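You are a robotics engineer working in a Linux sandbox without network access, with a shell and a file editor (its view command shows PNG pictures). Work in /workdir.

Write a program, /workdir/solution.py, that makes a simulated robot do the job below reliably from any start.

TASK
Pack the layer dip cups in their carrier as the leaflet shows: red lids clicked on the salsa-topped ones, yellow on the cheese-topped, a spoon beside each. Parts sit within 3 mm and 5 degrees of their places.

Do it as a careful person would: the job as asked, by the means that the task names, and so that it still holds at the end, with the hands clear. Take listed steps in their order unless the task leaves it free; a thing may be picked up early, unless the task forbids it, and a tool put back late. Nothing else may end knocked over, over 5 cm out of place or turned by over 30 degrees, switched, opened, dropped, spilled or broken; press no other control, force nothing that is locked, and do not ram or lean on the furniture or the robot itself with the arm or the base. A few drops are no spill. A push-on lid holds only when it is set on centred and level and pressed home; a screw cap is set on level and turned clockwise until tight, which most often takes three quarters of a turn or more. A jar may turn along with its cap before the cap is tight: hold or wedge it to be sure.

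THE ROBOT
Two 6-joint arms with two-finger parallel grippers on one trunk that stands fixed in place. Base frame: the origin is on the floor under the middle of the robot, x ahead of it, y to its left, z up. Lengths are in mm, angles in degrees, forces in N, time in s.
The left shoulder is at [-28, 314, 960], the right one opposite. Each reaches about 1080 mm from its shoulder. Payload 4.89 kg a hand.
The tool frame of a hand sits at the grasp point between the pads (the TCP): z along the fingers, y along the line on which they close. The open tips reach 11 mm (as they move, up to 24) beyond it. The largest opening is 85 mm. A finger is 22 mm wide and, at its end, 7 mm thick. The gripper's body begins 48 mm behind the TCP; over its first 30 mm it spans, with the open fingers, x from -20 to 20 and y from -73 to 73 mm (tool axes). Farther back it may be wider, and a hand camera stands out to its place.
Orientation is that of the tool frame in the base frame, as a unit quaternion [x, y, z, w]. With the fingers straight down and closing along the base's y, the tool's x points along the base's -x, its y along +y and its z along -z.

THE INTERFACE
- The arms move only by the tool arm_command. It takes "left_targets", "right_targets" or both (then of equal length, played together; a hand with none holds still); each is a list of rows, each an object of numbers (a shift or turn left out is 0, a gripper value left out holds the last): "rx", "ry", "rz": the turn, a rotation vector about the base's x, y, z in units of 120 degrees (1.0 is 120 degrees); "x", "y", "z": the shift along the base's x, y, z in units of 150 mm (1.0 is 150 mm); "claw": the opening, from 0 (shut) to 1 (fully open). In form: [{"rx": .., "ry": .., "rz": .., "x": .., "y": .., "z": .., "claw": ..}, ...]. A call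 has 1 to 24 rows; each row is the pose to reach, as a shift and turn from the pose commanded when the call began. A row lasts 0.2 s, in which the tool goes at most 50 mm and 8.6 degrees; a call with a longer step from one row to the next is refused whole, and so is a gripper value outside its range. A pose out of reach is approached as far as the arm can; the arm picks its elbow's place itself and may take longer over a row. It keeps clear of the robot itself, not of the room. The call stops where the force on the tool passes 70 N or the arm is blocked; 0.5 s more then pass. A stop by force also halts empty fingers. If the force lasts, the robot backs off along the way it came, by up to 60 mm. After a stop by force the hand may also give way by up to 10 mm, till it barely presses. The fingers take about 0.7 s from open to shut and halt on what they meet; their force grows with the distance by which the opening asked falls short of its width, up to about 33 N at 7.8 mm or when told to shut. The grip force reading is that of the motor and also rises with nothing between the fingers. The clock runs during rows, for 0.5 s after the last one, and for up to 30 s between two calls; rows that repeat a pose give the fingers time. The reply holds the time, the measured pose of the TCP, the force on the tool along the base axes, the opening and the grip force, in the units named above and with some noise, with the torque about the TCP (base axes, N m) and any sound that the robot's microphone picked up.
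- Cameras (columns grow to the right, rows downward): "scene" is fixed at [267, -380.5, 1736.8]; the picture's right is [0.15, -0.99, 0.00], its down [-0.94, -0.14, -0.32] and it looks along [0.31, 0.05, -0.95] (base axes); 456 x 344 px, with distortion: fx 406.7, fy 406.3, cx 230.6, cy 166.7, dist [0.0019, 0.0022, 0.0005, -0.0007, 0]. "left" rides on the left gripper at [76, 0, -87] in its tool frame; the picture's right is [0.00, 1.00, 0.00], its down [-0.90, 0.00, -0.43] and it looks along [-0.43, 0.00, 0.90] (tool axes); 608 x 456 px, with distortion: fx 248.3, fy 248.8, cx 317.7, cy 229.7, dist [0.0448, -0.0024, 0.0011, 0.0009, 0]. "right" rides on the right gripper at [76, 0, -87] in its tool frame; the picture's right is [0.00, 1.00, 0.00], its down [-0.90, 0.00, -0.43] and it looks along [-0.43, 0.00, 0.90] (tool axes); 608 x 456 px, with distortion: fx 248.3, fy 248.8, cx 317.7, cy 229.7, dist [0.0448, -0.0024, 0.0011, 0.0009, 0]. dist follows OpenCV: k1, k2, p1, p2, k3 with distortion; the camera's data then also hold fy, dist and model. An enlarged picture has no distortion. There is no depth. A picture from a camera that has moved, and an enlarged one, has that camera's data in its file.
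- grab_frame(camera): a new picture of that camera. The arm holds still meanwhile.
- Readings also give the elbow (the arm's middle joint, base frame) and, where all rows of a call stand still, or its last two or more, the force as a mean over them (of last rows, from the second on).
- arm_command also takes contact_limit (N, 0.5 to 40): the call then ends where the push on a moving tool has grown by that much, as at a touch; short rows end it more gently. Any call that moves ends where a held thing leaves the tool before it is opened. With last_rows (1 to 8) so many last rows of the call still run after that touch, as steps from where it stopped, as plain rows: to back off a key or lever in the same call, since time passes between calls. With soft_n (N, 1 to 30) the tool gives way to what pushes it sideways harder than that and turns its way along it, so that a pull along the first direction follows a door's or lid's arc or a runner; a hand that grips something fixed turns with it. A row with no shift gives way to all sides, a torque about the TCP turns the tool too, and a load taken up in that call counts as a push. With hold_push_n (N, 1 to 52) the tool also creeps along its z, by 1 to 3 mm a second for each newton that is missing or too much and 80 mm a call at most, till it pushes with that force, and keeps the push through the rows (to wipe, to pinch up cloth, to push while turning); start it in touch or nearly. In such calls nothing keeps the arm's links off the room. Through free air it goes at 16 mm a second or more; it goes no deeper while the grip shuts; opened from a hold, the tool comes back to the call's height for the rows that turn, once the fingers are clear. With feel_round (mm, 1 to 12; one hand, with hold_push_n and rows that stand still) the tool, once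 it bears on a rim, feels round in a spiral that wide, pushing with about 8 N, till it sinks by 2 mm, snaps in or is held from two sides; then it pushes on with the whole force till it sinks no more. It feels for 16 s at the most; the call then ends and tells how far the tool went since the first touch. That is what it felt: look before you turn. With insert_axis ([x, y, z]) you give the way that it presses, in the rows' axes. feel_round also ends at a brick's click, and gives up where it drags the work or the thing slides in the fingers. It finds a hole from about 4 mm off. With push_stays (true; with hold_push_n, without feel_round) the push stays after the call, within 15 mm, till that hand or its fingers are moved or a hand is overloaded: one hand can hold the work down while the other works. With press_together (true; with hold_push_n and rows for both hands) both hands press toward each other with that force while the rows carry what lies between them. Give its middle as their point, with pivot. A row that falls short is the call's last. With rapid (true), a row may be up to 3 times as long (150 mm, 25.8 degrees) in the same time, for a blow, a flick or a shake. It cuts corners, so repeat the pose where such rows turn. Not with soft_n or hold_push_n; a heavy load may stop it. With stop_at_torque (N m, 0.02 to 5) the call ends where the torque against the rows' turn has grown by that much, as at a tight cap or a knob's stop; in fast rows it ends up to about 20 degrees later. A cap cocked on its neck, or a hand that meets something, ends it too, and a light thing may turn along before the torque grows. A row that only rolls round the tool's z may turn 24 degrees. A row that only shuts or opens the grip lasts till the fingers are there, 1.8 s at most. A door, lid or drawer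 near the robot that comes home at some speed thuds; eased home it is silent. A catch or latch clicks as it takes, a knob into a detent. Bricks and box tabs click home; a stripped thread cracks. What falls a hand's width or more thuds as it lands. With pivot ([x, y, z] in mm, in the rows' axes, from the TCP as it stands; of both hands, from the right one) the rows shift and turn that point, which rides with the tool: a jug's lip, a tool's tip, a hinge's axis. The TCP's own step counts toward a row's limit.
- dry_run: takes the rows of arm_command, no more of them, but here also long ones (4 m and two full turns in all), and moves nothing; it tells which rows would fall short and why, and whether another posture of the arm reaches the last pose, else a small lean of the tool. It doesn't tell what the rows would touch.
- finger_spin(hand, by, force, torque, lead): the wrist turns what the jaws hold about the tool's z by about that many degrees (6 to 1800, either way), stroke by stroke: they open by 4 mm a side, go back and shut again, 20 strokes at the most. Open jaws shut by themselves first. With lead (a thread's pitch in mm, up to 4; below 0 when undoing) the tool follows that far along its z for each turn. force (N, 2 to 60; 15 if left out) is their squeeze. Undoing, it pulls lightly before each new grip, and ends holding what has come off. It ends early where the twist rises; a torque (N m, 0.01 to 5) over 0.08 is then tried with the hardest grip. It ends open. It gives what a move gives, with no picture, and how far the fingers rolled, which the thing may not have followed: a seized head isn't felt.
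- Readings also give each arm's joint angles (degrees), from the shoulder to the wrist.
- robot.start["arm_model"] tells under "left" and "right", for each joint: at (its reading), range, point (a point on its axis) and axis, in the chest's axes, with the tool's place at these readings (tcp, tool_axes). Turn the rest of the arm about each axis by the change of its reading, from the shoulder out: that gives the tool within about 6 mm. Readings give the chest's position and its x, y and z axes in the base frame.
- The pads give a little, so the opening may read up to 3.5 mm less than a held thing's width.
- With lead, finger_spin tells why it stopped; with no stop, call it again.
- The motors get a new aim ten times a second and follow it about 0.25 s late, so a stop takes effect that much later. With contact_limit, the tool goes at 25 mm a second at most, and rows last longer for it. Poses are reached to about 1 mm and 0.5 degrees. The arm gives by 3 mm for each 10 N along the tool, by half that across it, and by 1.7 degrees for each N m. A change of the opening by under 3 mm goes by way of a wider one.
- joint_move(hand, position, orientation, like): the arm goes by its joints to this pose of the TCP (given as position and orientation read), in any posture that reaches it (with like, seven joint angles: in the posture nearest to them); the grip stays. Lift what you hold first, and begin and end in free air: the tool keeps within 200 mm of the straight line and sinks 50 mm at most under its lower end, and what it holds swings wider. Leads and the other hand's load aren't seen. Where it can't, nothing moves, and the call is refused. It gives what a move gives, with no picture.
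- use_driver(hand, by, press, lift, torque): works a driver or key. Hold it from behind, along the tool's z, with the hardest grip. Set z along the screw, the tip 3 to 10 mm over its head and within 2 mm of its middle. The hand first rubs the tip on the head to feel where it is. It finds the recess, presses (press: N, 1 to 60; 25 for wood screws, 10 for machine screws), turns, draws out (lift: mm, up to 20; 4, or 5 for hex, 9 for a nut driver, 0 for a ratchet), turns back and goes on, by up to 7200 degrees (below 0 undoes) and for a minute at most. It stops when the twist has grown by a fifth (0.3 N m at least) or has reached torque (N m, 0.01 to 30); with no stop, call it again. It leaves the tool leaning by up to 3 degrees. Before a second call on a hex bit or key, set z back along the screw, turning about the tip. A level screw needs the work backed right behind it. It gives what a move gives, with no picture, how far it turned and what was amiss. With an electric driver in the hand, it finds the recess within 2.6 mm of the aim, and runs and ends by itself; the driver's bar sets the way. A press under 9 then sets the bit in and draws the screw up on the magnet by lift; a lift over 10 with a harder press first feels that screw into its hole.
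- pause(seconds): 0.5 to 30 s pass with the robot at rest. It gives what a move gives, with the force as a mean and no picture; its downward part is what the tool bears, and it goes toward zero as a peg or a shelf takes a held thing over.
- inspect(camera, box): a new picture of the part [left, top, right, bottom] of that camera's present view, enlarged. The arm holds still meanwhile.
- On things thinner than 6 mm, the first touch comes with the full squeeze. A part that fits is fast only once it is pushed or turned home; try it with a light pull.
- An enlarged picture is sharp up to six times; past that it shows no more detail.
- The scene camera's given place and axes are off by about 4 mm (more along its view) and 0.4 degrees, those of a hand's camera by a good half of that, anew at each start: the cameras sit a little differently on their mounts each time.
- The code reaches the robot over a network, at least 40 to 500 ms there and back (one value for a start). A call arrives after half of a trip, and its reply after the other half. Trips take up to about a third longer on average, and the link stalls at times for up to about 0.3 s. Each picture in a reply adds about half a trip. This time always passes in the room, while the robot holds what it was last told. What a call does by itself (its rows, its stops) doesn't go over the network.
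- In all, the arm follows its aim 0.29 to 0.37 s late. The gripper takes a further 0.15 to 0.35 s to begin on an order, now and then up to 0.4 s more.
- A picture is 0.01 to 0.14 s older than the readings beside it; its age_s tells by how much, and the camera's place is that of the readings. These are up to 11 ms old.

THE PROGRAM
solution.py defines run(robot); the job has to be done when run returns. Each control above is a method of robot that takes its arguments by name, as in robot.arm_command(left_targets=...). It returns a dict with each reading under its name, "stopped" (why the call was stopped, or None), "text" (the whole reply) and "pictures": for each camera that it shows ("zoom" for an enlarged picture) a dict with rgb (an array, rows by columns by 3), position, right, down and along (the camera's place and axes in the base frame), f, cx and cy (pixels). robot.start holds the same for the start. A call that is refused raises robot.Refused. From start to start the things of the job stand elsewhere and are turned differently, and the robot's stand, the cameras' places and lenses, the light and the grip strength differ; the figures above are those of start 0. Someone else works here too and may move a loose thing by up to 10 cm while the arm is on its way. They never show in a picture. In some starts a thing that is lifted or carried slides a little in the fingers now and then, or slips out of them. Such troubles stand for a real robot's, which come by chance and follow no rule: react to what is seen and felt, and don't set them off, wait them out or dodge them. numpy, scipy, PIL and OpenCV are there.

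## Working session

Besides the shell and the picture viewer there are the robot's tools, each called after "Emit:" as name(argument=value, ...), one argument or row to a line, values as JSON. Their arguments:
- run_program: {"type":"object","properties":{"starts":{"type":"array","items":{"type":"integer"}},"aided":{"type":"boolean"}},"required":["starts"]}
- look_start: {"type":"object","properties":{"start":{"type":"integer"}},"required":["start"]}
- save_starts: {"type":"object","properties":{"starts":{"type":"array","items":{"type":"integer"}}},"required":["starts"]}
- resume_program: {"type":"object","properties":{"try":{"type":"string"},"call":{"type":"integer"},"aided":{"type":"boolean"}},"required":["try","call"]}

Start 0 reads:
time: 0.0
left_position: [465.5, -90.3, 1024.3]
left_orientation: [0.0, 1.0, 0.0, 0.0]
left_force: [-0.4, 0.2, 0.2]
left_wrist_torque: [0.02, -0.02, -0.02]
left_finger_gap: 85.3
left_grip_force: 0.0
left_joint angles: [39.7, 21.5, 0.0, 81.6, 103.1, 90.0, 39.6]
left_elbow: [175.6, 315.8, 1352.9]
right_position: [384.4, -568.2, 1056.4]
right_orientation: [0.0, 1.0, -0.001, 0.0]
right_force: [0.4, -0.5, 1.0]
right_wrist_torque: [-0.03, 0.0, 0.01]
right_finger_gap: 85.2
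right_grip_force: 0.0
right_joint angles: [-46.5, -21.8, 0.0, 120.0, 98.3, 90.1, -46.6]
right_elbow: [-41.3, -302.9, 1352.8]
chest position: [0.2, 0.0, 959.9]
chest axes: [[1.0, -0.0002, 0.0], [0.0002, 1.0, 0.0], [0.0, 0.0, 1.0]]
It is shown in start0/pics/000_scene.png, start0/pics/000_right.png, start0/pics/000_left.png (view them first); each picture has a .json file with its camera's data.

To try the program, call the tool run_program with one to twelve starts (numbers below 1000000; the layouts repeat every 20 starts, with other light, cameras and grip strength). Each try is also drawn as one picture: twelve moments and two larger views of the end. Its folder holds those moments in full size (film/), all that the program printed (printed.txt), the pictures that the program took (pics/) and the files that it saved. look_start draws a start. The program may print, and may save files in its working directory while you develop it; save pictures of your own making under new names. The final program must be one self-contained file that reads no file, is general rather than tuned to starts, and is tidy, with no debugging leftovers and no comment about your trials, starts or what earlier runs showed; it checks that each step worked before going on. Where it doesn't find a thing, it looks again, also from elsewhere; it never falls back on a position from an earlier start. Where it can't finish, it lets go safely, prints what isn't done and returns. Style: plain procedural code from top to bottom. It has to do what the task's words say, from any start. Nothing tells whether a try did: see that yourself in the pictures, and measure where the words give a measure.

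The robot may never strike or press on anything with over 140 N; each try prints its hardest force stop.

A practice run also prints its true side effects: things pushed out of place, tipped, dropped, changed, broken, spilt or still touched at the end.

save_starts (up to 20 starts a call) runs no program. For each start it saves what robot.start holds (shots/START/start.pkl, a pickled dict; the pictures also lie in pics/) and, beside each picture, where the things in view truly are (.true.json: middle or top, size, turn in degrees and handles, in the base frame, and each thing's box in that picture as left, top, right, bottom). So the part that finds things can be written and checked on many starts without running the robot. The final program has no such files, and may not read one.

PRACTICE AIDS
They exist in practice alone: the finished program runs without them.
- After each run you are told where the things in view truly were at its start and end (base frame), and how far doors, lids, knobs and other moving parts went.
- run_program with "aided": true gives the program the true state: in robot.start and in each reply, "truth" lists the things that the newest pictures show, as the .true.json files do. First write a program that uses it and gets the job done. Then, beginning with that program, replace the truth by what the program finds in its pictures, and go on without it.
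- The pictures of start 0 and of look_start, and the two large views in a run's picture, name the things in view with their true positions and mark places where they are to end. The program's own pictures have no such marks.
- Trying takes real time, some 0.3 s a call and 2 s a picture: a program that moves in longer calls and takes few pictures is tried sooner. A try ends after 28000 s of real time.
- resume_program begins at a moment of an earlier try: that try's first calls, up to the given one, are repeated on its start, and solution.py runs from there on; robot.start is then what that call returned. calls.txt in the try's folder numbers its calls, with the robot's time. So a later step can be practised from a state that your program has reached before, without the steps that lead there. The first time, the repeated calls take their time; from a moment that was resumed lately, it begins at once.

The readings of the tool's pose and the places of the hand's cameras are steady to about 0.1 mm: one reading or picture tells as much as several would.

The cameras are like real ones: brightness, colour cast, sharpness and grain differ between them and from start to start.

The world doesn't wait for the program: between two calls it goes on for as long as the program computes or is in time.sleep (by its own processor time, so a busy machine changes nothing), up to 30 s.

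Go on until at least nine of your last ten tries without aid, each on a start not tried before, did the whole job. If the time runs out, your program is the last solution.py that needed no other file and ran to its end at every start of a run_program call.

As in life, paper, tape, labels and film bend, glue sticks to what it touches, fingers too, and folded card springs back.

```bash
cd /workdir; ls -laR . | head -50; cat start0/pics/*.json; nproc; python3 -c "import cv2, scipy, numpy; print(cv2.__version__, scipy.__version__, numpy.__version__)"
```

```text
.:
total 16
drwxr-xr-x  4 agent agent 4096 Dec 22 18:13 .
drwxr-xr-x 22 root  root  4096 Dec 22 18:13 ..
drwxr-xr-x  2 agent agent 4096 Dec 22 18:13 pics
drwxr-xr-x  3 agent agent 4096 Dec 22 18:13 start0

./pics:
total 8
drwxr-xr-x 2 agent agent 4096 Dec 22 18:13 .
drwxr-xr-x 4 agent agent 4096 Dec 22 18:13 ..

./start0:
total 12
drwxr-xr-x 3 agent agent 4096 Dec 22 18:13 .
drwxr-xr-x 4 agent agent 4096 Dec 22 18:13 ..
drwxr-xr-x 2 agent agent 4096 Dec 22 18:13 pics

./start0/pics:
total 936
drwxr-xr-x 2 agent agent   4096 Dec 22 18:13 .
drwxr-xr-x 3 agent agent   4096 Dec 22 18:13 ..
-rw-r--r-- 1 agent agent    269 Jan  1  1970 000_left.json
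-rw-r--r-- 1 agent agent 344264 Jan  1  1970 000_left.png
-rw-r--r-- 1 agent agent    266 Jan  1  1970 000_right.json
-rw-r--r-- 1 agent agent 347032 Jan  1  1970 000_right.png
-rw-r--r-- 1 agent agent    273 Jan  1  1970 000_scene.json
-rw-r--r-- 1 agent agent 241178 Jan  1  1970 000_scene.png
{"position": [389.7, -90.3, 1111.7], "right": [0.0014, 1.0, 0.0006], "down": [0.9029, -0.0016, 0.4298], "along": [0.4298, -0.0, -0.9029], "f": 248.3, "cx": 317.7, "cy": 229.7, "fy": 248.8, "dist": [0.0448, -0.0024, 0.0011, 0.0009, 0], "model": "radial", "age_s": 0.036}{"position": [308.6, -568.0, 1143.6], "right": [0.0008, 1.0, -0.0016], "down": [0.9028, 0.0, 0.43], "along": [0.43, -0.0018, -0.9028], "f": 248.3, "cx": 317.7, "cy": 229.7, "fy": 248.8, "dist": [0.0448, -0.0024, 0.0011, 0.0009, 0], "model": "radial", "age_s": 0.014}{"position": [267.0, -380.5, 1736.8], "right": [0.148, -0.989, 0.0], "down": [-0.9379, -0.1403, -0.3173], "along": [0.3138, 0.0469, -0.9483], "f": 406.7, "cx": 230.6, "cy": 166.7, "fy": 406.3, "dist": [0.0019, 0.0022, 0.0005, -0.0007, 0], "model": "radial", "age_s": 0.031}2
4.12.0 1.16.1 2.3.5
```

View /workdir/start0/pics/000_scene.png

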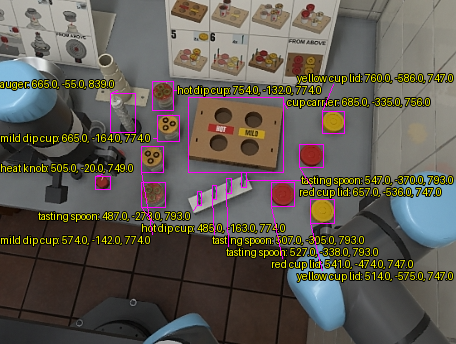

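View /workdir/start0/pics/000_right.png

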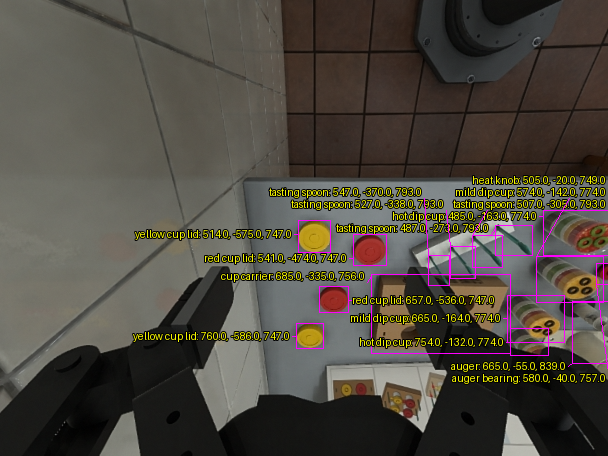

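View /workdir/start0/pics/000_left.png

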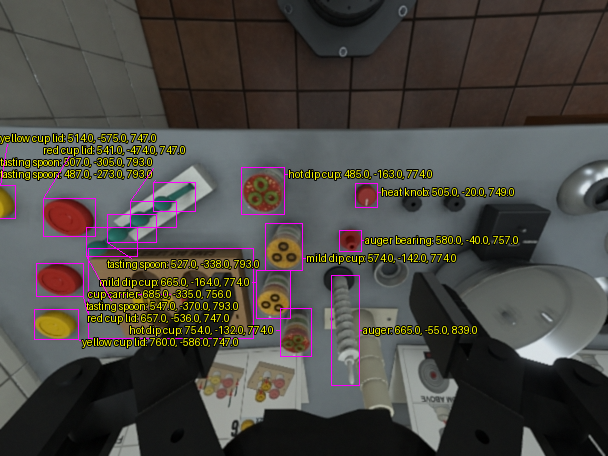

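Emit:
save_starts(
  starts=[0,1,2,3,4,5,6,7,8,9,10,11,12,13,14,15,16,17,18,19],
)

```text
shots/0: start.pkl, pics/000_scene.true.json, pics/000_right.true.json, pics/000_left.true.json
shots/1: start.pkl, pics/000_scene.true.json, pics/000_right.true.json, pics/000_left.true.json
shots/2: start.pkl, pics/000_scene.true.json, pics/000_right.true.json, pics/000_left.true.json
shots/3: start.pkl, pics/000_scene.true.json, pics/000_right.true.json, pics/000_left.true.json
shots/4: start.pkl, pics/000_scene.true.json, pics/000_right.true.json, pics/000_left.true.json
shots/5: start.pkl, pics/000_scene.true.json, pics/000_right.true.json, pics/000_left.true.json
shots/6: start.pkl, pics/000_scene.true.json, pics/000_right.true.json, pics/000_left.true.json
shots/7: start.pkl, pics/000_scene.true.json, pics/000_right.true.json, pics/000_left.true.json
shots/8: start.pkl, pics/000_scene.true.json, pics/000_right.true.json, pics/000_left.true.json
shots/9: start.pkl, pics/000_scene.true.json, pics/000_right.true.json, pics/000_left.true.json
shots/10: start.pkl, pics/000_scene.true.json, pics/000_right.true.json, pics/000_left.true.json
shots/11: start.pkl, pics/000_scene.true.json, pics/000_right.true.json, pics/000_left.true.json
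shots/12: start.pkl, pics/000_scene.true.json, pics/000_right.true.json, pics/000_left.true.json
shots/13: start.pkl, pics/000_scene.true.json, pics/000_right.true.json, pics/000_left.true.json
shots/14: start.pkl, pics/000_scene.true.json, pics/000_right.true.json, pics/000_left.true.json
shots/15: start.pkl, pics/000_scene.true.json, pics/000_right.true.json, pics/000_left.true.json
shots/16: start.pkl, pics/000_scene.true.json, pics/000_right.true.json, pics/000_left.true.json
shots/17: start.pkl, pics/000_scene.true.json, pics/000_right.true.json, pics/000_left.true.json
shots/18: start.pkl, pics/000_scene.true.json, pics/000_right.true.json, pics/000_left.true.json
shots/19: start.pkl, pics/000_scene.true.json, pics/000_right.true.json, pics/000_left.true.json
```

```bash
cd /workdir; ls -R shots/0; cat shots/0/pics/000_scene.true.json; echo; python3 -c "
import pickle
d=pickle.load(open('shots/0/start.pkl','rb'))
for k,v in d.items():
    if k=='pictures':
        for c,p in v.items(): print(c,{a:(b if a!='rgb' else b.shape) for a,b in p.items()})
    else: print(k,repr(v))
"
python3 -c "
from PIL import Image
W=Image.new('RGB',(456*4,344*5))
for i in range(20):
    W.paste(Image.open(f'shots/{i}/pics/000_scene.png'),((i%4)*456,(i//4)*344))
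W.save('m.png')
"
```

```text
shots/0:
pics
start.pkl

shots/0/pics:
000_left.json
000_left.png
000_left.true.json
000_right.json
000_right.png
000_right.true.json
000_scene.json
000_scene.png
000_scene.true.json
{"time_s": 0.0, "things": [{"name": "cup carrier", "centre": [685.0, -335.0, 756.0], "size": [224.0, 168.0, 32.0], "yaw": -90.0, "tilt": 0, "foot_top_z": [740.0, 772.0], "box": [188, 97, 283, 172]}, {"name": "hot dip cup", "centre": [754.0, -132.0, 774.0], "size": [52.0, 52.0, 68.0], "yaw": -108.0, "tilt": 0, "foot_top_z": [740.0, 808.0], "box": [152, 81, 173, 110]}, {"name": "tasting spoon", "centre": [487.0, -273.0, 793.0], "size": [4.0, 18.0, 98.0], "yaw": -58.0, "tilt": 3, "foot_top_z": [744.0, 842.0], "box": [197, 191, 201, 205]}, {"name": "hot dip cup", "centre": [485.0, -163.0, 774.0], "size": [52.0, 52.0, 68.0], "yaw": -76.0, "tilt": 0, "foot_top_z": [740.0, 808.0], "box": [141, 182, 165, 207]}, {"name": "tasting spoon", "centre": [507.0, -305.0, 793.0], "size": [4.0, 18.0, 98.0], "yaw": -58.0, "tilt": 3, "foot_top_z": [744.0, 842.0], "box": [212, 185, 216, 199]}, {"name": "mild dip cup", "centre": [665.0, -164.0, 774.0], "size": [52.0, 52.0, 68.0], "yaw": 21.0, "tilt": 0, "foot_top_z": [740.0, 808.0], "box": [157, 115, 179, 141]}, {"name": "tasting spoon", "centre": [527.0, -338.0, 793.0], "size": [4.0, 18.0, 98.0], "yaw": -58.0, "tilt": 3, "foot_top_z": [744.0, 842.0], "box": [226, 178, 231, 193]}, {"name": "mild dip cup", "centre": [574.0, -142.0, 774.0], "size": [52.0, 52.0, 68.0], "yaw": 40.0, "tilt": 0, "foot_top_z": [740.0, 808.0], "box": [141, 146, 163, 172]}, {"name": "tasting spoon", "centre": [547.0, -370.0, 793.0], "size": [4.0, 18.0, 98.0], "yaw": -58.0, "tilt": 3, "foot_top_z": [744.0, 842.0], "box": [241, 172, 246, 187]}, {"name": "red cup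 lid", "centre": [657.0, -536.0, 747.0], "size": [58.0, 58.0, 14.0], "yaw": -175.0, "tilt": 0, "foot_top_z": [740.0, 754.0], "box": [299, 144, 323, 167]}, {"name": "red cup lid", "centre": [541.0, -474.0, 747.0], "size": [58.0, 58.0, 14.0], "yaw": -57.0, "tilt": 0, "foot_top_z": [740.0, 754.0], "box": [271, 182, 294, 206]}, {"name": "yellow cup lid", "centre": [514.0, -575.0, 747.0], "size": [58.0, 58.0, 14.0], "yaw": 103.0, "tilt": 0, "foot_top_z": [740.0, 754.0], "box": [310, 199, 334, 223]}, {"name": "yellow cup lid", "centre": [760.0, -586.0, 747.0], "size": [58.0, 58.0, 14.0], "yaw": -114.0, "tilt": 0, "foot_top_z": [740.0, 754.0], "box": [322, 111, 344, 133]}, {"name": "auger", "centre": [665.0, -55.0, 839.0], "size": [27.0, 27.0, 181.0], "yaw": -90.0, "tilt": 0, "foot_top_z": [749.0, 930.0], "box": [110, 93, 135, 132]}, {"name": "heat knob", "centre": [505.0, -20.0, 749.0], "size": [30.0, 30.0, 18.0], "yaw": -90.0, "tilt": 0, "foot_top_z": [740.0, 758.0], "box": [95, 176, 110, 189]}, {"name": "auger bearing", "centre": [580.0, -40.0, 757.0], "size": [35.0, 33.0, 34.0], "yaw": -90.0, "tilt": 0, "foot_top_z": [740.0, 774.0]}]}
stopped None
text 'time: 0.0\nleft_position: [465.5, -90.3, 1024.3]\nleft_orientation: [0.0, 1.0, 0.0, 0.0]\nleft_force: [-0.4, 0.2, 0.2]\nleft_wrist_torque: [0.02, -0.02, -0.02]\nleft_finger_gap: 85.3\nleft_grip_force: 0.0\nleft_joint angles: [39.7, 21.5, 0.0, 81.6, 103.1, 90.0, 39.6]\nleft_elbow: [175.6, 315.8, 1352.9]\nright_position: [384.4, -568.2, 1056.4]\nright_orientation: [0.0, 1.0, -0.001, 0.0]\nright_force: [0.4, -0.5, 1.0]\nright_wrist_torque: [-0.03, 0.0, 0.01]\nright_finger_gap: 85.2\nright_grip_force: 0.0\nright_joint angles: [-46.5, -21.8, 0.0, 120.0, 98.3, 90.1, -46.6]\nright_elbow: [-41.3, -302.9, 1352.8]\nchest position: [0.2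, 0.0, 959.9]\nchest axes: [[1.0, -0.0002, 0.0], [0.0002, 1.0, 0.0], [0.0, 0.0, 1.0]]'
time 0.0
left_position [465.5, -90.3, 1024.3]
left_orientation [0.0, 1.0, 0.0, 0.0]
left_force [-0.4, 0.2, 0.2]
left_wrist_torque [0.02, -0.02, -0.02]
left_finger_gap 85.3
left_grip_force 0.0
left_joint angles [39.7, 21.5, 0.0, 81.6, 103.1, 90.0, 39.6]
left_elbow [175.6, 315.8, 1352.9]
right_position [384.4, -568.2, 1056.4]
right_orientation [0.0, 1.0, -0.001, 0.0]
right_force [0.4, -0.5, 1.0]
right_wrist_torque [-0.03, 0.0, 0.01]
right_finger_gap 85.2
right_grip_force 0.0
right_joint angles [-46.5, -21.8, 0.0, 120.0, 98.3, 90.1, -46.6]
right_elbow [-41.3, -302.9, 1352.8]
chest position [0.2, 0.0, 959.9]
chest axes [[1.0, -0.0002, 0.0], [0.0002, 1.0, 0.0], [0.0, 0.0, 1.0]]
scene {'position': array([ 267. , -380.5, 1736.8]), 'right': array([ 0.148, -0.989,  0.   ]), 'down': array([-0.9379, -0.1403, -0.3173]), 'along': array([ 0.3138,  0.0469, -0.9483]), 'f': 406.7, 'cx': 230.6, 'cy': 166.7, 'fy': 406.3, 'dist': array([ 0.0019,  0.0022,  0.0005, -0.0007,  0.    ]), 'model': 'radial', 'age_s': 0.031, 'rgb': (344, 456, 3)}
right {'position': array([ 308.6, -568. , 1143.6]), 'right': array([ 8.0e-04,  1.0e+00, -1.6e-03]), 'down': array([0.9028, 0.    , 0.43  ]), 'along': array([ 0.43  , -0.0018, -0.9028]), 'f': 248.3, 'cx': 317.7, 'cy': 229.7, 'fy': 248.8, 'dist': array([ 0.0448, -0.0024,  0.0011,  0.0009,  0.    ]), 'model': 'radial', 'age_s': 0.014, 'rgb': (456, 608, 3)}
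left {'position': array([ 389.7,  -90.3, 1111.7]), 'right': array([1.4e-03, 1.0e+00, 6.0e-04]), 'down': array([ 0.9029, -0.0016,  0.4298]), 'along': array([ 0.4298, -0.    , -0.9029]), 'f': 248.3, 'cx': 317.7, 'cy': 229.7, 'fy': 248.8, 'dist': array([ 0.0448, -0.0024,  0.0011,  0.0009,  0.    ]), 'model': 'radial', 'age_s': 0.036, 'rgb': (456, 608, 3)}
arm_model {'left': {'at': [39.66, 21.54, 0.0, 81.59, 103.14, 90.01, 39.64], 'range': [[-170.0, 170.0], [-95.0, 112.0], [0.0, 0.0], [2.0, 164.0], [-66.0, 273.0], [-170.0, 170.0], [-175.0, 175.0]], 'point': [[60.0, 420.0, 0.0], [-28.1, 313.8, 0.0], [-28.1, 313.8, 0.0], [175.7, 315.0, 395.3], [469.6, 71.4, 306.2], [388.5, -26.4, 306.2], [465.5, -90.2, 206.2]], 'axis': [[0.0, 0.0, -1.0], [0.6382, 0.7699, 0.0], [0.0, 0.0, 0.0], [0.6382, 0.7699, 0.0], [-0.6382, -0.7699, 0.0], [0.7699, -0.6382, 0.0001], [-0.0002, -0.0001, 1.0]], 'slides': [False, False, False, False, False, False, False], 'tcp': [465.6, -90.2, 64.2], 'tool_axes': [[-1.0, 0.0003, -0.0002], [0.0003, 1.0, 0.0001], [0.0002, 0.0001, -1.0]]}, 'right': {'at': [-46.55, -21.8, 0.0, 120.04, 98.35, 90.06, -46.58], 'range': [[-170.0, 170.0], [-95.0, 112.0], [0.0, 0.0], [2.0, 164.0], [-66.0, 273.0], [-170.0, 170.0], [-175.0, 175.0]], 'point': [[60.0, -420.0, 0.0], [160.2, -325.1, 0.0], [160.2, -325.1, 0.0], [-43.5, -300.6, 394.6], [223.3, -582.2, 338.4], [315.5, -494.9, 338.4], [384.4, -567.7, 238.6]], 'axis': [[0.0, 0.0, 1.0], [0.726, 0.6877, 0.0], [0.0, 0.0, 0.0], [0.726, 0.6877, 0.0], [-0.726, -0.6877, 0.0], [-0.6877, 0.726, -0.0019], [0.0006, -0.0021, -1.0]], 'slides': [False, False, False, False, False, False, False], 'tcp': [384.4, -568.0, 96.6], 'tool_axes': [[-1.0, -0.0005, -0.0006], [-0.0005, 1.0, -0.0021], [0.0006, -0.0021, -1.0]]}}
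```

View /workdir/m.png

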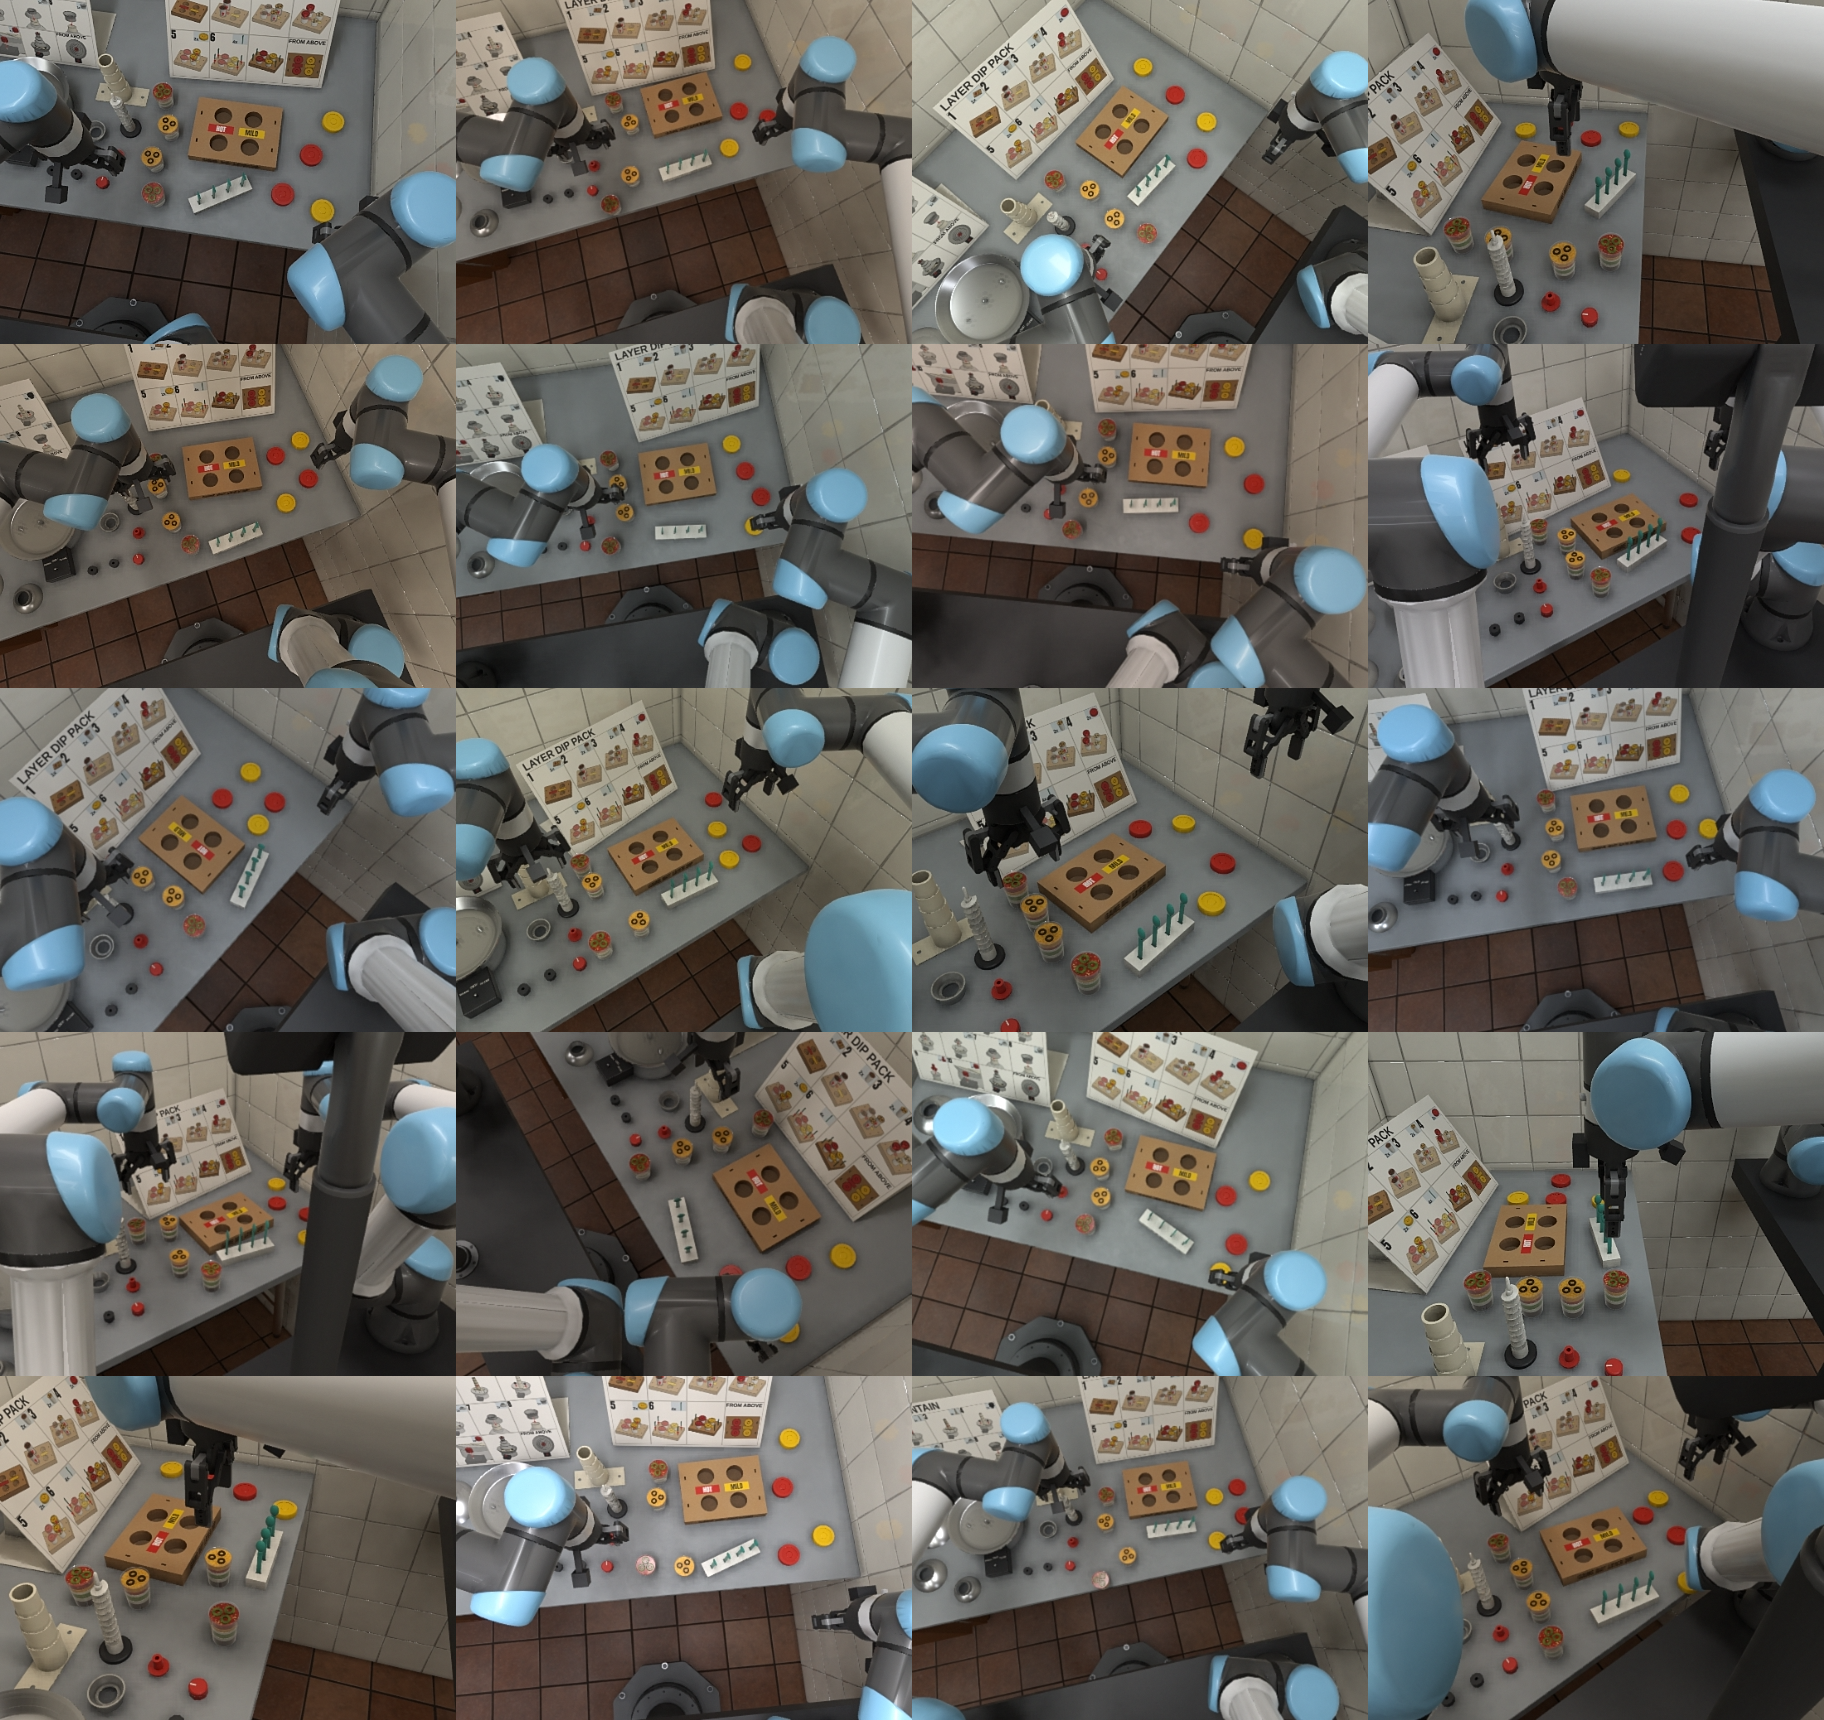

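```bash
cd /workdir; cat > tab.py <<'E'
import json,pickle,numpy as np
for i in range(20):
    d=pickle.load(open(f'shots/{i}/start.pkl','rb'))
    T={}
    for c in ['scene','left','right']:
        for t in json.load(open(f'shots/{i}/pics/000_{c}.true.json'))['things']:
            T[(t['name'],tuple(t['centre']))]=t
    print('==',i,'L',d['left_position'],d['left_orientation'],'R',d['right_position'],d['right_orientation'],'chest',d['chest position'], d['chest axes'][0])
    s={}
    for (n,c),t in sorted(T.items()):
        s.setdefault(n,[]).append('(%d,%d,%d|%d)'%(*c,t['yaw']))
    print('  ',' ; '.join(n+' '+''.join(v) for n,v in s.items()))
E
python3 tab.py
```

```text
== 0 L [465.5, -90.3, 1024.3] [0.0, 1.0, 0.0, 0.0] R [384.4, -568.2, 1056.4] [0.0, 1.0, -0.001, 0.0] chest [0.2, 0.0, 959.9] [1.0, -0.0002, 0.0]
   auger (665,-55,839|-90) ; auger bearing (580,-40,757|-90) ; cup carrier (685,-335,756|-90) ; heat knob (505,-20,749|-90) ; hot dip cup (485,-163,774|-76)(754,-132,774|-108) ; mild dip cup (574,-142,774|40)(665,-164,774|21) ; red cup lid (541,-474,747|-57)(657,-536,747|-175) ; tasting spoon (487,-273,793|-58)(507,-305,793|-58)(527,-338,793|-58)(547,-370,793|-58) ; yellow cup lid (514,-575,747|103)(760,-586,747|-114)
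== 1 L [559.9, -28.3, 1035.7] [0.0, 1.0, 0.0, 0.0] R [466.3, -459.0, 1044.5] [0.0, 1.0, 0.0, 0.0] chest [0.1, 0.1, 960.0] [1.0, 0.0, 0.0]
   auger (715,-5,839|-90) ; auger bearing (630,10,757|-90) ; cup carrier (755,-301,756|-90) ; heat knob (555,30,749|-90) ; hot dip cup (486,-19,774|4)(805,-99,774|-99) ; mild dip cup (554,-93,774|5)(717,-130,774|-20) ; red cup lid (634,-556,747|86)(684,-475,747|-104) ; tasting spoon (543,-201,793|-87)(545,-239,793|-87)(548,-277,793|-87)(550,-315,793|-87) ; yellow cup lid (571,-404,747|-8)(854,-546,747|123)
== 2 L [560.2, -14.3, 1007.6] [0.0, 1.0, 0.0, 0.0] R [404.2, -487.7, 999.5] [0.0, 1.0, 0.0, 0.0] chest [-0.0, -0.0, 960.0] [1.0, 0.0, 0.0]
   auger (715,-55,839|-90) ; cup carrier (766,-367,756|-88) ; heat knob (555,-20,749|-90) ; hot dip cup (524,-172,774|24)(806,-131,774|-110) ; mild dip cup (613,-149,774|-101)(713,-168,774|6) ; red cup lid (546,-435,747|133)(718,-559,747|36) ; tasting spoon (601,-357,793|-94)(604,-319,793|-94)(607,-281,793|-94)(610,-244,793|-94) ; thumb nut (565,48,751|-90) ; yellow cup lid (592,-544,747|-178)(853,-573,747|-135)
== 3 L [555.3, -77.2, 1045.9] [0.0, 1.0, 0.0, 0.0] R [381.3, -410.9, 1014.6] [0.0, 1.0, 0.0, 0.0] chest [0.0, 0.0, 960.1] [1.0, 0.0, 0.0]
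   auger (665,45,839|-90) ; auger bearing (580,60,757|-90) ; cup carrier (683,-254,756|-99) ; hot dip cup (479,-44,774|-39)(791,-50,774|-92) ; mild dip cup (568,-13,774|94)(700,-35,774|35) ; red cup lid (569,-439,747|82)(660,-507,747|-140) ; spoon rest (495,-233,752|-120) ; tasting spoon (466,-285,793|-120)(484,-252,793|-120)(503,-218,793|-120)(522,-185,793|-120) ; yellow cup lid (467,-492,747|62)(760,-453,747|84)
== 4 L [554.2, -83.0, 1009.2] [0.0, 1.0, 0.0, 0.0] R [474.8, -521.2, 1010.5] [0.0, 1.0, 0.0, 0.0] chest [0.1, -0.1, 960.1] [1.0, 0.0, 0.0]
   auger (615,-5,839|-90) ; auger bearing (530,10,757|-90) ; auger rest (615,-5,754|-90) ; cup carrier (645,-288,756|-100) ; hot dip cup (436,-127,774|-73)(711,-103,774|-78) ; mild dip cup (519,-96,774|75)(635,-86,774|0) ; red cup lid (527,-535,747|22)(633,-466,747|-87) ; tasting spoon (417,-201,793|-87)(419,-239,793|-87)(421,-277,793|-87)(424,-315,793|-87) ; yellow cup lid (475,-439,747|120)(658,-560,747|-63)
== 5 L [473.4, -28.7, 1009.3] [0.0, 1.0, 0.0, 0.0] R [353.8, -434.9, 1058.6] [0.0, 1.0, 0.0, 0.0] chest [0.1, 0.0, 960.0] [1.0, 0.0, 0.0]
   auger (565,45,839|-90) ; auger bearing (480,60,757|-90) ; auger rest (565,45,754|-90) ; cup carrier (585,-235,756|-90) ; hot dip cup (388,-6,774|37)(655,-33,774|-78) ; mild dip cup (480,-61,774|60)(573,-52,774|-18) ; red cup lid (471,-489,747|-6)(564,-455,747|-97) ; tasting spoon (393,-276,793|-97)(397,-238,793|-97)(402,-201,793|-97)(406,-163,793|-97) ; yellow cup lid (382,-449,747|-109)(660,-428,747|-102)
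== 6 L [466.4, -85.9, 1031.6] [0.0, 1.0, 0.0, 0.0] R [317.5, -462.4, 1070.7] [0.0, 1.0, -0.001, 0.0] chest [-0.0, 0.1, 959.9] [1.0, -0.0002, 0.0]
   auger (565,-5,839|-90) ; auger bearing (480,10,757|-90) ; cup carrier (608,-296,756|-89) ; heat knob (405,30,749|-90) ; hot dip cup (365,-49,774|-144)(658,-114,774|-105) ; mild dip cup (456,-84,774|54)(578,-123,774|16) ; red cup lid (421,-399,747|80)(550,-549,747|112) ; tasting spoon (450,-202,793|-83)(454,-239,793|-83)(459,-277,793|-83)(464,-315,793|-83) ; yellow cup lid (391,-557,747|-131)(654,-484,747|-89)
== 7 L [560.0, -26.2, 1095.6] [0.0, 1.0, 0.0, 0.0] R [344.0, -496.5, 1049.9] [0.0, 1.0, -0.001, 0.001] chest [-0.1, 0.1, 960.0] [1.0, -0.0002, 0.0]
   auger (565,-55,839|-90) ; cup carrier (568,-343,756|-90) ; fountain crown (535,30,753|-90) ; fountain tower (660,-10,824|-90) ; hot dip cup (388,-166,774|-23)(643,-124,774|-86) ; mild dip cup (474,-144,774|82)(564,-170,774|-9) ; red cup lid (422,-498,747|-3)(553,-602,747|126) ; tasting spoon (429,-280,793|-81)(434,-317,793|-81)(440,-355,793|-81)(446,-392,793|-81) ; yellow cup lid (391,-611,747|-28)(776,-500,747|-15)
== 8 L [556.8, -65.8, 1038.9] [0.0, 1.0, 0.0, 0.0] R [373.2, -512.9, 1028.4] [0.0, 1.0, -0.001, 0.0] chest [-0.1, 0.0, 960.0] [1.0, -0.0002, 0.0]
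   auger (615,-55,839|-90) ; auger bearing (530,-40,757|-90) ; cup carrier (615,-305,756|2) ; fountain tower (710,-10,824|-90) ; hot dip cup (450,-150,774|83)(705,-134,774|-108) ; mild dip cup (537,-167,774|73)(627,-151,774|11) ; red cup lid (533,-550,747|-84)(649,-461,747|117) ; tasting spoon (423,-283,793|-73)(434,-320,793|-73)(445,-356,793|-73)(457,-392,793|-73) ; yellow cup lid (522,-466,747|-180)(646,-577,747|109)
== 9 L [559.1, -37.2, 998.0] [0.0, 1.0, 0.0, 0.0] R [450.3, -485.2, 1058.8] [0.0, 1.0, 0.0, 0.0] chest [-0.1, -0.0, 960.1] [1.0, -0.0002, 0.0]
   auger (615,-55,839|-90) ; auger bearing (530,-40,757|-90) ; cup carrier (635,-335,756|-90) ; fountain tower (710,-10,824|-90) ; hot dip cup (455,-83,774|-176)(694,-135,774|-88) ; mild dip cup (453,-186,774|62)(617,-137,774|22) ; red cup lid (520,-602,747|-89)(734,-614,747|47) ; tasting spoon (478,-413,793|-94)(481,-375,793|-94)(483,-337,793|-94)(486,-299,793|-94) ; yellow cup lid (509,-508,747|-150)(620,-546,747|38)
== 10 L [473.2, -33.4, 998.5] [0.0, 1.0, 0.0, 0.0] R [354.4, -434.3, 1080.7] [0.0, 1.0, 0.0, 0.0] chest [0.1, -0.0, 959.8] [1.0, 0.0, 0.0]
   auger (565,45,839|-90) ; auger bearing (480,60,757|-90) ; auger rest (565,45,754|-90) ; cup carrier (593,-234,756|-81) ; hot dip cup (398,-68,774|-158)(660,-65,774|-91) ; mild dip cup (496,-52,774|137)(576,-65,774|3) ; red cup lid (470,-481,747|103)(688,-412,747|82) ; tasting spoon (375,-167,793|-82)(380,-205,793|-82)(386,-242,793|-82)(391,-280,793|-82) ; yellow cup lid (397,-373,747|95)(635,-511,747|27)
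== 11 L [559.8, 26.8, 1066.9] [0.0, 1.0, 0.0, 0.0] R [441.4, -425.9, 998.9] [0.0, 1.0, 0.0, 0.0] chest [-0.2, -0.0, 959.9] [1.0, 0.0, 0.0]
   auger (665,45,839|-90) ; auger bearing (580,60,757|-90) ; cup carrier (685,-255,756|-90) ; hot dip cup (489,-102,774|-87)(757,-74,774|-90) ; mild dip cup (571,-68,774|46)(662,-89,774|-17) ; red cup lid (502,-397,747|-86)(624,-435,747|81) ; spoon rest (491,-251,752|-91) ; tasting spoon (490,-311,793|-91)(491,-273,793|-91)(492,-235,793|-91)(492,-197,793|-91) ; yellow cup lid (612,-528,747|122)(737,-470,747|-113)
== 12 L [556.0, -69.7, 1019.0] [0.0, 1.0, 0.0, 0.0] R [380.8, -411.4, 998.1] [0.0, 1.0, 0.0, 0.0] chest [0.1, -0.2, 960.0] [1.0, 0.0, 0.0]
   auger (615,-5,839|-90) ; auger bearing (530,10,757|-90) ; auger rest (615,-5,754|-90) ; cup carrier (619,-324,756|-88) ; hot dip cup (429,-160,774|-110)(695,-77,774|-88) ; mild dip cup (515,-117,774|67)(659,-158,774|-1) ; red cup lid (523,-559,747|2)(620,-514,747|179) ; tasting spoon (472,-358,793|-100)(479,-321,793|-100)(485,-283,793|-100)(492,-246,793|-100) ; yellow cup lid (438,-485,747|106)(707,-578,747|-127)
== 13 L [560.3, -19.1, 1026.9] [0.0, 1.0, 0.0, 0.0] R [356.2, -432.8, 993.6] [0.0, 1.0, 0.0, 0.0] chest [-0.1, 0.1, 960.0] [1.0, 0.0, 0.0]
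   auger (565,45,839|-90) ; auger rest (565,45,754|-90) ; cup carrier (601,-225,756|-91) ; fountain tower (660,90,824|-90) ; hot dip cup (375,-6,774|113)(699,-62,774|-99) ; mild dip cup (484,-25,774|66)(586,-49,774|-13) ; red cup lid (423,-347,747|-87)(570,-410,747|-154) ; tasting spoon (365,-248,793|-109)(378,-212,793|-109)(390,-176,793|-109)(402,-140,793|-109) ; yellow cup lid (464,-507,747|91)(675,-442,747|-65)
== 14 L [557.2, -61.1, 1046.5] [0.0, 1.0, 0.0, 0.0] R [470.1, -521.9, 998.2] [0.0, 1.0, 0.0, 0.0] chest [0.0, 0.0, 960.0] [1.0, 0.0, 0.0]
   auger (715,-55,839|-90) ; auger bearing (630,-40,757|-90) ; cup carrier (755,-328,756|-91) ; heat knob (555,-20,749|-90) ; hot dip cup (549,-140,774|-172)(805,-150,774|-134) ; mild dip cup (630,-161,774|60)(711,-136,774|-9) ; red cup lid (599,-547,747|84)(728,-494,747|-80) ; tasting spoon (564,-406,793|-113)(579,-371,793|-113)(594,-336,793|-113)(609,-301,793|-113) ; yellow cup lid (512,-519,747|-82)(793,-579,747|-12)
== 15 L [560.2, -13.5, 1006.7] [0.0, 1.0, 0.0, 0.0] R [406.4, -385.9, 1086.5] [0.0, 1.0, 0.0, 0.0] chest [0.2, 0.1, 960.0] [1.0, 0.0, 0.0]
   auger (715,45,839|-90) ; auger bearing (630,60,757|-90) ; cup carrier (736,-254,756|-89) ; heat knob (555,80,749|-90) ; hot dip cup (544,-70,774|151)(807,-71,774|-121) ; mild dip cup (627,-50,774|10)(707,-53,774|9) ; red cup lid (680,-523,747|113)(687,-422,747|-99) ; tasting spoon (551,-189,793|-79)(559,-227,793|-79)(566,-264,793|-79)(573,-301,793|-79) ; yellow cup lid (561,-413,747|-26)(791,-427,747|-97)
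== 16 L [559.1, -38.5, 1034.6] [0.0, 1.0, 0.0, 0.0] R [396.4, -396.2, 1082.0] [0.0, 1.0, 0.0, 0.0] chest [0.1, -0.0, 960.1] [1.0, 0.0, 0.0]
   auger (715,45,839|-90) ; auger bearing (630,60,757|-90) ; cup carrier (735,-242,756|-93) ; heat knob (555,80,749|-90) ; hot dip cup (545,-32,774|-143)(820,-46,774|-54) ; mild dip cup (594,-160,774|115)(722,-67,774|173) ; red cup lid (617,-457,747|-98)(721,-490,747|122) ; tasting spoon (517,-296,793|-91)(518,-258,793|-91)(519,-220,793|-91)(519,-182,793|-91) ; yellow cup lid (511,-412,747|35)(824,-499,747|-27)
== 17 L [558.6, 47.5, 1040.4] [0.0, 1.0, 0.0, 0.0] R [368.8, -422.0, 1005.8] [0.0, 1.0, 0.0, 0.0] chest [0.0, -0.1, 960.0] [1.0, 0.0, 0.0]
   auger (715,45,839|-90) ; auger bearing (630,60,757|-90) ; cup carrier (738,-247,756|-89) ; heat knob (555,80,749|-90) ; hot dip cup (541,-27,774|-21)(797,-79,774|-92) ; mild dip cup (529,-124,774|177)(718,-68,774|4) ; red cup lid (541,-407,747|-154)(732,-418,747|17) ; tasting spoon (527,-198,793|-70)(540,-233,793|-70)(553,-269,793|-70)(566,-305,793|-70) ; yellow cup lid (584,-508,747|26)(875,-458,747|-69)
== 18 L [632.3, 24.3, 992.7] [0.0, 1.0, 0.0, 0.0] R [403.4, -389.2, 989.9] [0.0, 1.0, 0.0, 0.0] chest [-0.1, -0.0, 959.9] [1.0, 0.0, 0.0]
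   auger (665,45,839|-90) ; auger bearing (580,60,757|-90) ; cup carrier (698,-250,756|-93) ; fountain tower (760,90,824|-90) ; hot dip cup (432,-10,774|59)(697,-75,774|-123) ; mild dip cup (487,-102,774|-16)(608,-56,774|170) ; red cup lid (552,-504,747|-19)(657,-512,747|120) ; tasting spoon (550,-316,793|-94)(552,-278,793|-94)(555,-240,793|-94)(557,-203,793|-94) ; yellow cup lid (488,-395,747|166)(638,-426,747|-92)
== 19 L [468.2, -76.1, 1001.1] [0.0, 1.0, 0.0, 0.0] R [327.5, -455.5, 987.0] [0.0, 1.0, -0.002, 0.0] chest [-0.2, -0.1, 960.0] [1.0, -0.0002, 0.0]
   auger (465,45,839|-90) ; auger rest (465,45,754|-90) ; cup carrier (462,-249,756|-104) ; fountain tower (560,90,824|-90) ; hot dip cup (280,-9,774|-32)(574,-50,774|-87) ; mild dip cup (369,-35,774|68)(470,-53,774|41) ; red cup lid (354,-449,747|-111)(466,-427,747|87) ; tasting spoon (259,-255,793|-101)(266,-218,793|-101)(274,-181,793|-101)(281,-143,793|-101) ; yellow cup lid (229,-364,747|10)(490,-505,747|174)
```

Emit:
look_start(
  start=10,
)

```text
time: 0.0
left_position: [473.2, -33.4, 998.5]
left_orientation: [0.0, 1.0, 0.0, 0.0]
left_force: [1.2, 0.4, -0.2]
left_wrist_torque: [0.06, 0.03, -0.02]
left_finger_gap: 85.0
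left_grip_force: 0.1
left_joint angles: [35.0, 17.4, 0.0, 91.3, 108.6, 90.0, 35.0]
left_elbow: [160.9, 344.1, 1366.9]
right_position: [354.4, -434.3, 1080.7]
right_orientation: [0.0, 1.0, 0.0, 0.0]
right_force: [1.0, -0.2, 0.3]
right_wrist_torque: [0.0, 0.03, -0.01]
right_finger_gap: 85.3
right_grip_force: 0.0
right_joint angles: [-29.8, -32.7, 0.0, 121.9, 89.3, 90.0, -29.8]
right_elbow: [-136.9, -300.0, 1317.7]
chest position: [0.1, -0.0, 959.8]
chest axes: [[1.0, 0.0, 0.0], [0.0, 1.0, 0.0], [0.0, 0.0, 1.0]]
pictures: runs/002_start10/pics/000_scene.png, runs/002_start10/pics/000_right.png, runs/002_start10/pics/000_left.png
```

```bash
cd /workdir; python3 -c "
from PIL import Image
im=Image.open('runs/002_start10/pics/000_scene.png'); im.resize((456*3,344*3),Image.LANCZOS).save('m.png')
"
```

```text
(no output)
```

View /workdir/m.png

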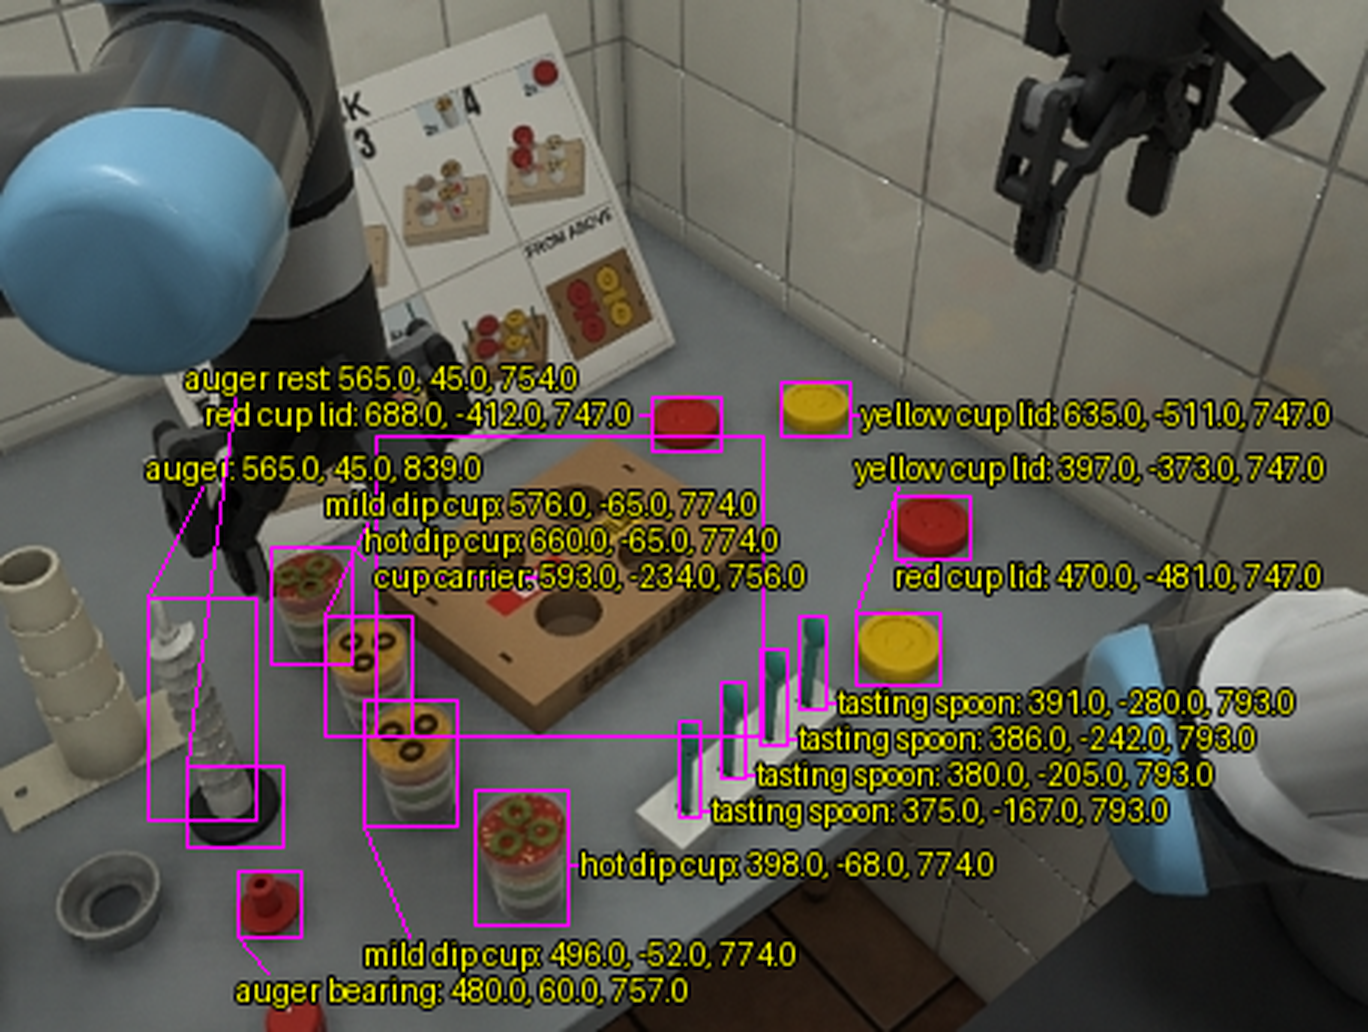

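```bash
cd /workdir; cat > lib.py <<'E'
import numpy as np, cv2, pickle
from scipy.spatial.transform import Rotation as Rot
DOWN=np.array([[-1.,0,0],[0,1,0],[0,0,-1]])
def Rz(a): return Rot.from_euler('z',a,degrees=True).as_matrix()
def Ry(a): return Rot.from_euler('y',a,degrees=True).as_matrix()
def Rx(a): return Rot.from_euler('x',a,degrees=True).as_matrix()
S={}
def init(robot):
    S['robot']=robot; S['last']=robot.start
    for h in ('left','right'):
        S[h]=[np.array(robot.start[h+'_position']),Rot.from_quat(robot.start[h+'_orientation']).as_matrix()]
def move(h,p,R=None,claw=None,step=45,hold=0,**kw):
    p=np.array(p,float); p0,R0=S[h]
    if R is None: R=R0
    rv=Rot.from_matrix(R@R0.T).as_rotvec(degrees=True)
    n=int(max(1,np.ceil(np.linalg.norm(p-p0)/step),np.ceil(np.linalg.norm(rv)/8)))
    if n+hold>24:
        move(h,(p+p0)/2,Rot.from_rotvec(rv/2,degrees=True).as_matrix()@R0,claw,step,**kw)
        return move(h,p,R,claw,step,hold,**kw)
    rows=[]
    for i in list(range(1,n+1))+[n]*hold:
        d=(p-p0)*i/n/150; r=rv*i/n/120
        row=dict(x=d[0],y=d[1],z=d[2],rx=r[0],ry=r[1],rz=r[2])
        if claw is not None: row['claw']=claw
        rows.append({k:float(v) for k,v in row.items()})
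    r=S['robot'].arm_command(**{h+'_targets':rows},**kw)
    S['last']=r
    S[h]=[p,R]
    if r['stopped']:
        S[h]=[np.array(r[h+'_position']),Rot.from_quat(r[h+'_orientation']).as_matrix()]
    return r
E
cat > body.py <<'E'
def run(robot):
    init(robot)
    T=robot.start['truth']
    print(T)
    car=[t for t in T if t['name']=='cup carrier'][0]
    c=np.array(car['centre'])
    r=move('left',S['left'][0]+[0,0,100]); print(r['text']); print(r.keys(), r['pictures'].keys())
    r=move('left',[400,250,1120])
    r=move('right',[c[0]-60,c[1],1050],DOWN); print(r['text'])
    r=robot.grab_frame(camera='right'); print(r['text'])
    r=robot.inspect(camera='right',box=[200,130,420,300]); print(r['text'], {k:(v if k!='rgb' else v.shape) for k,v in r['pictures']['zoom'].items()})
    r=move('right',[c[0]-60,c[1],1000],Ry(-35)@DOWN); print(r['text'])
    r=robot.grab_frame(camera='right')
    r=robot.inspect(camera='right',box=[150,80,480,330])
    r=robot.inspect(camera='right',box=[180,130,320,235])
    r=robot.inspect(camera='right',box=[310,130,450,235])
    r=robot.inspect(camera='right',box=[180,210,320,315])
    r=robot.inspect(camera='right',box=[310,210,450,315])
    r=robot.grab_frame(camera='scene')
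E
cat lib.py body.py > solution.py
```

```text
(no output)
```

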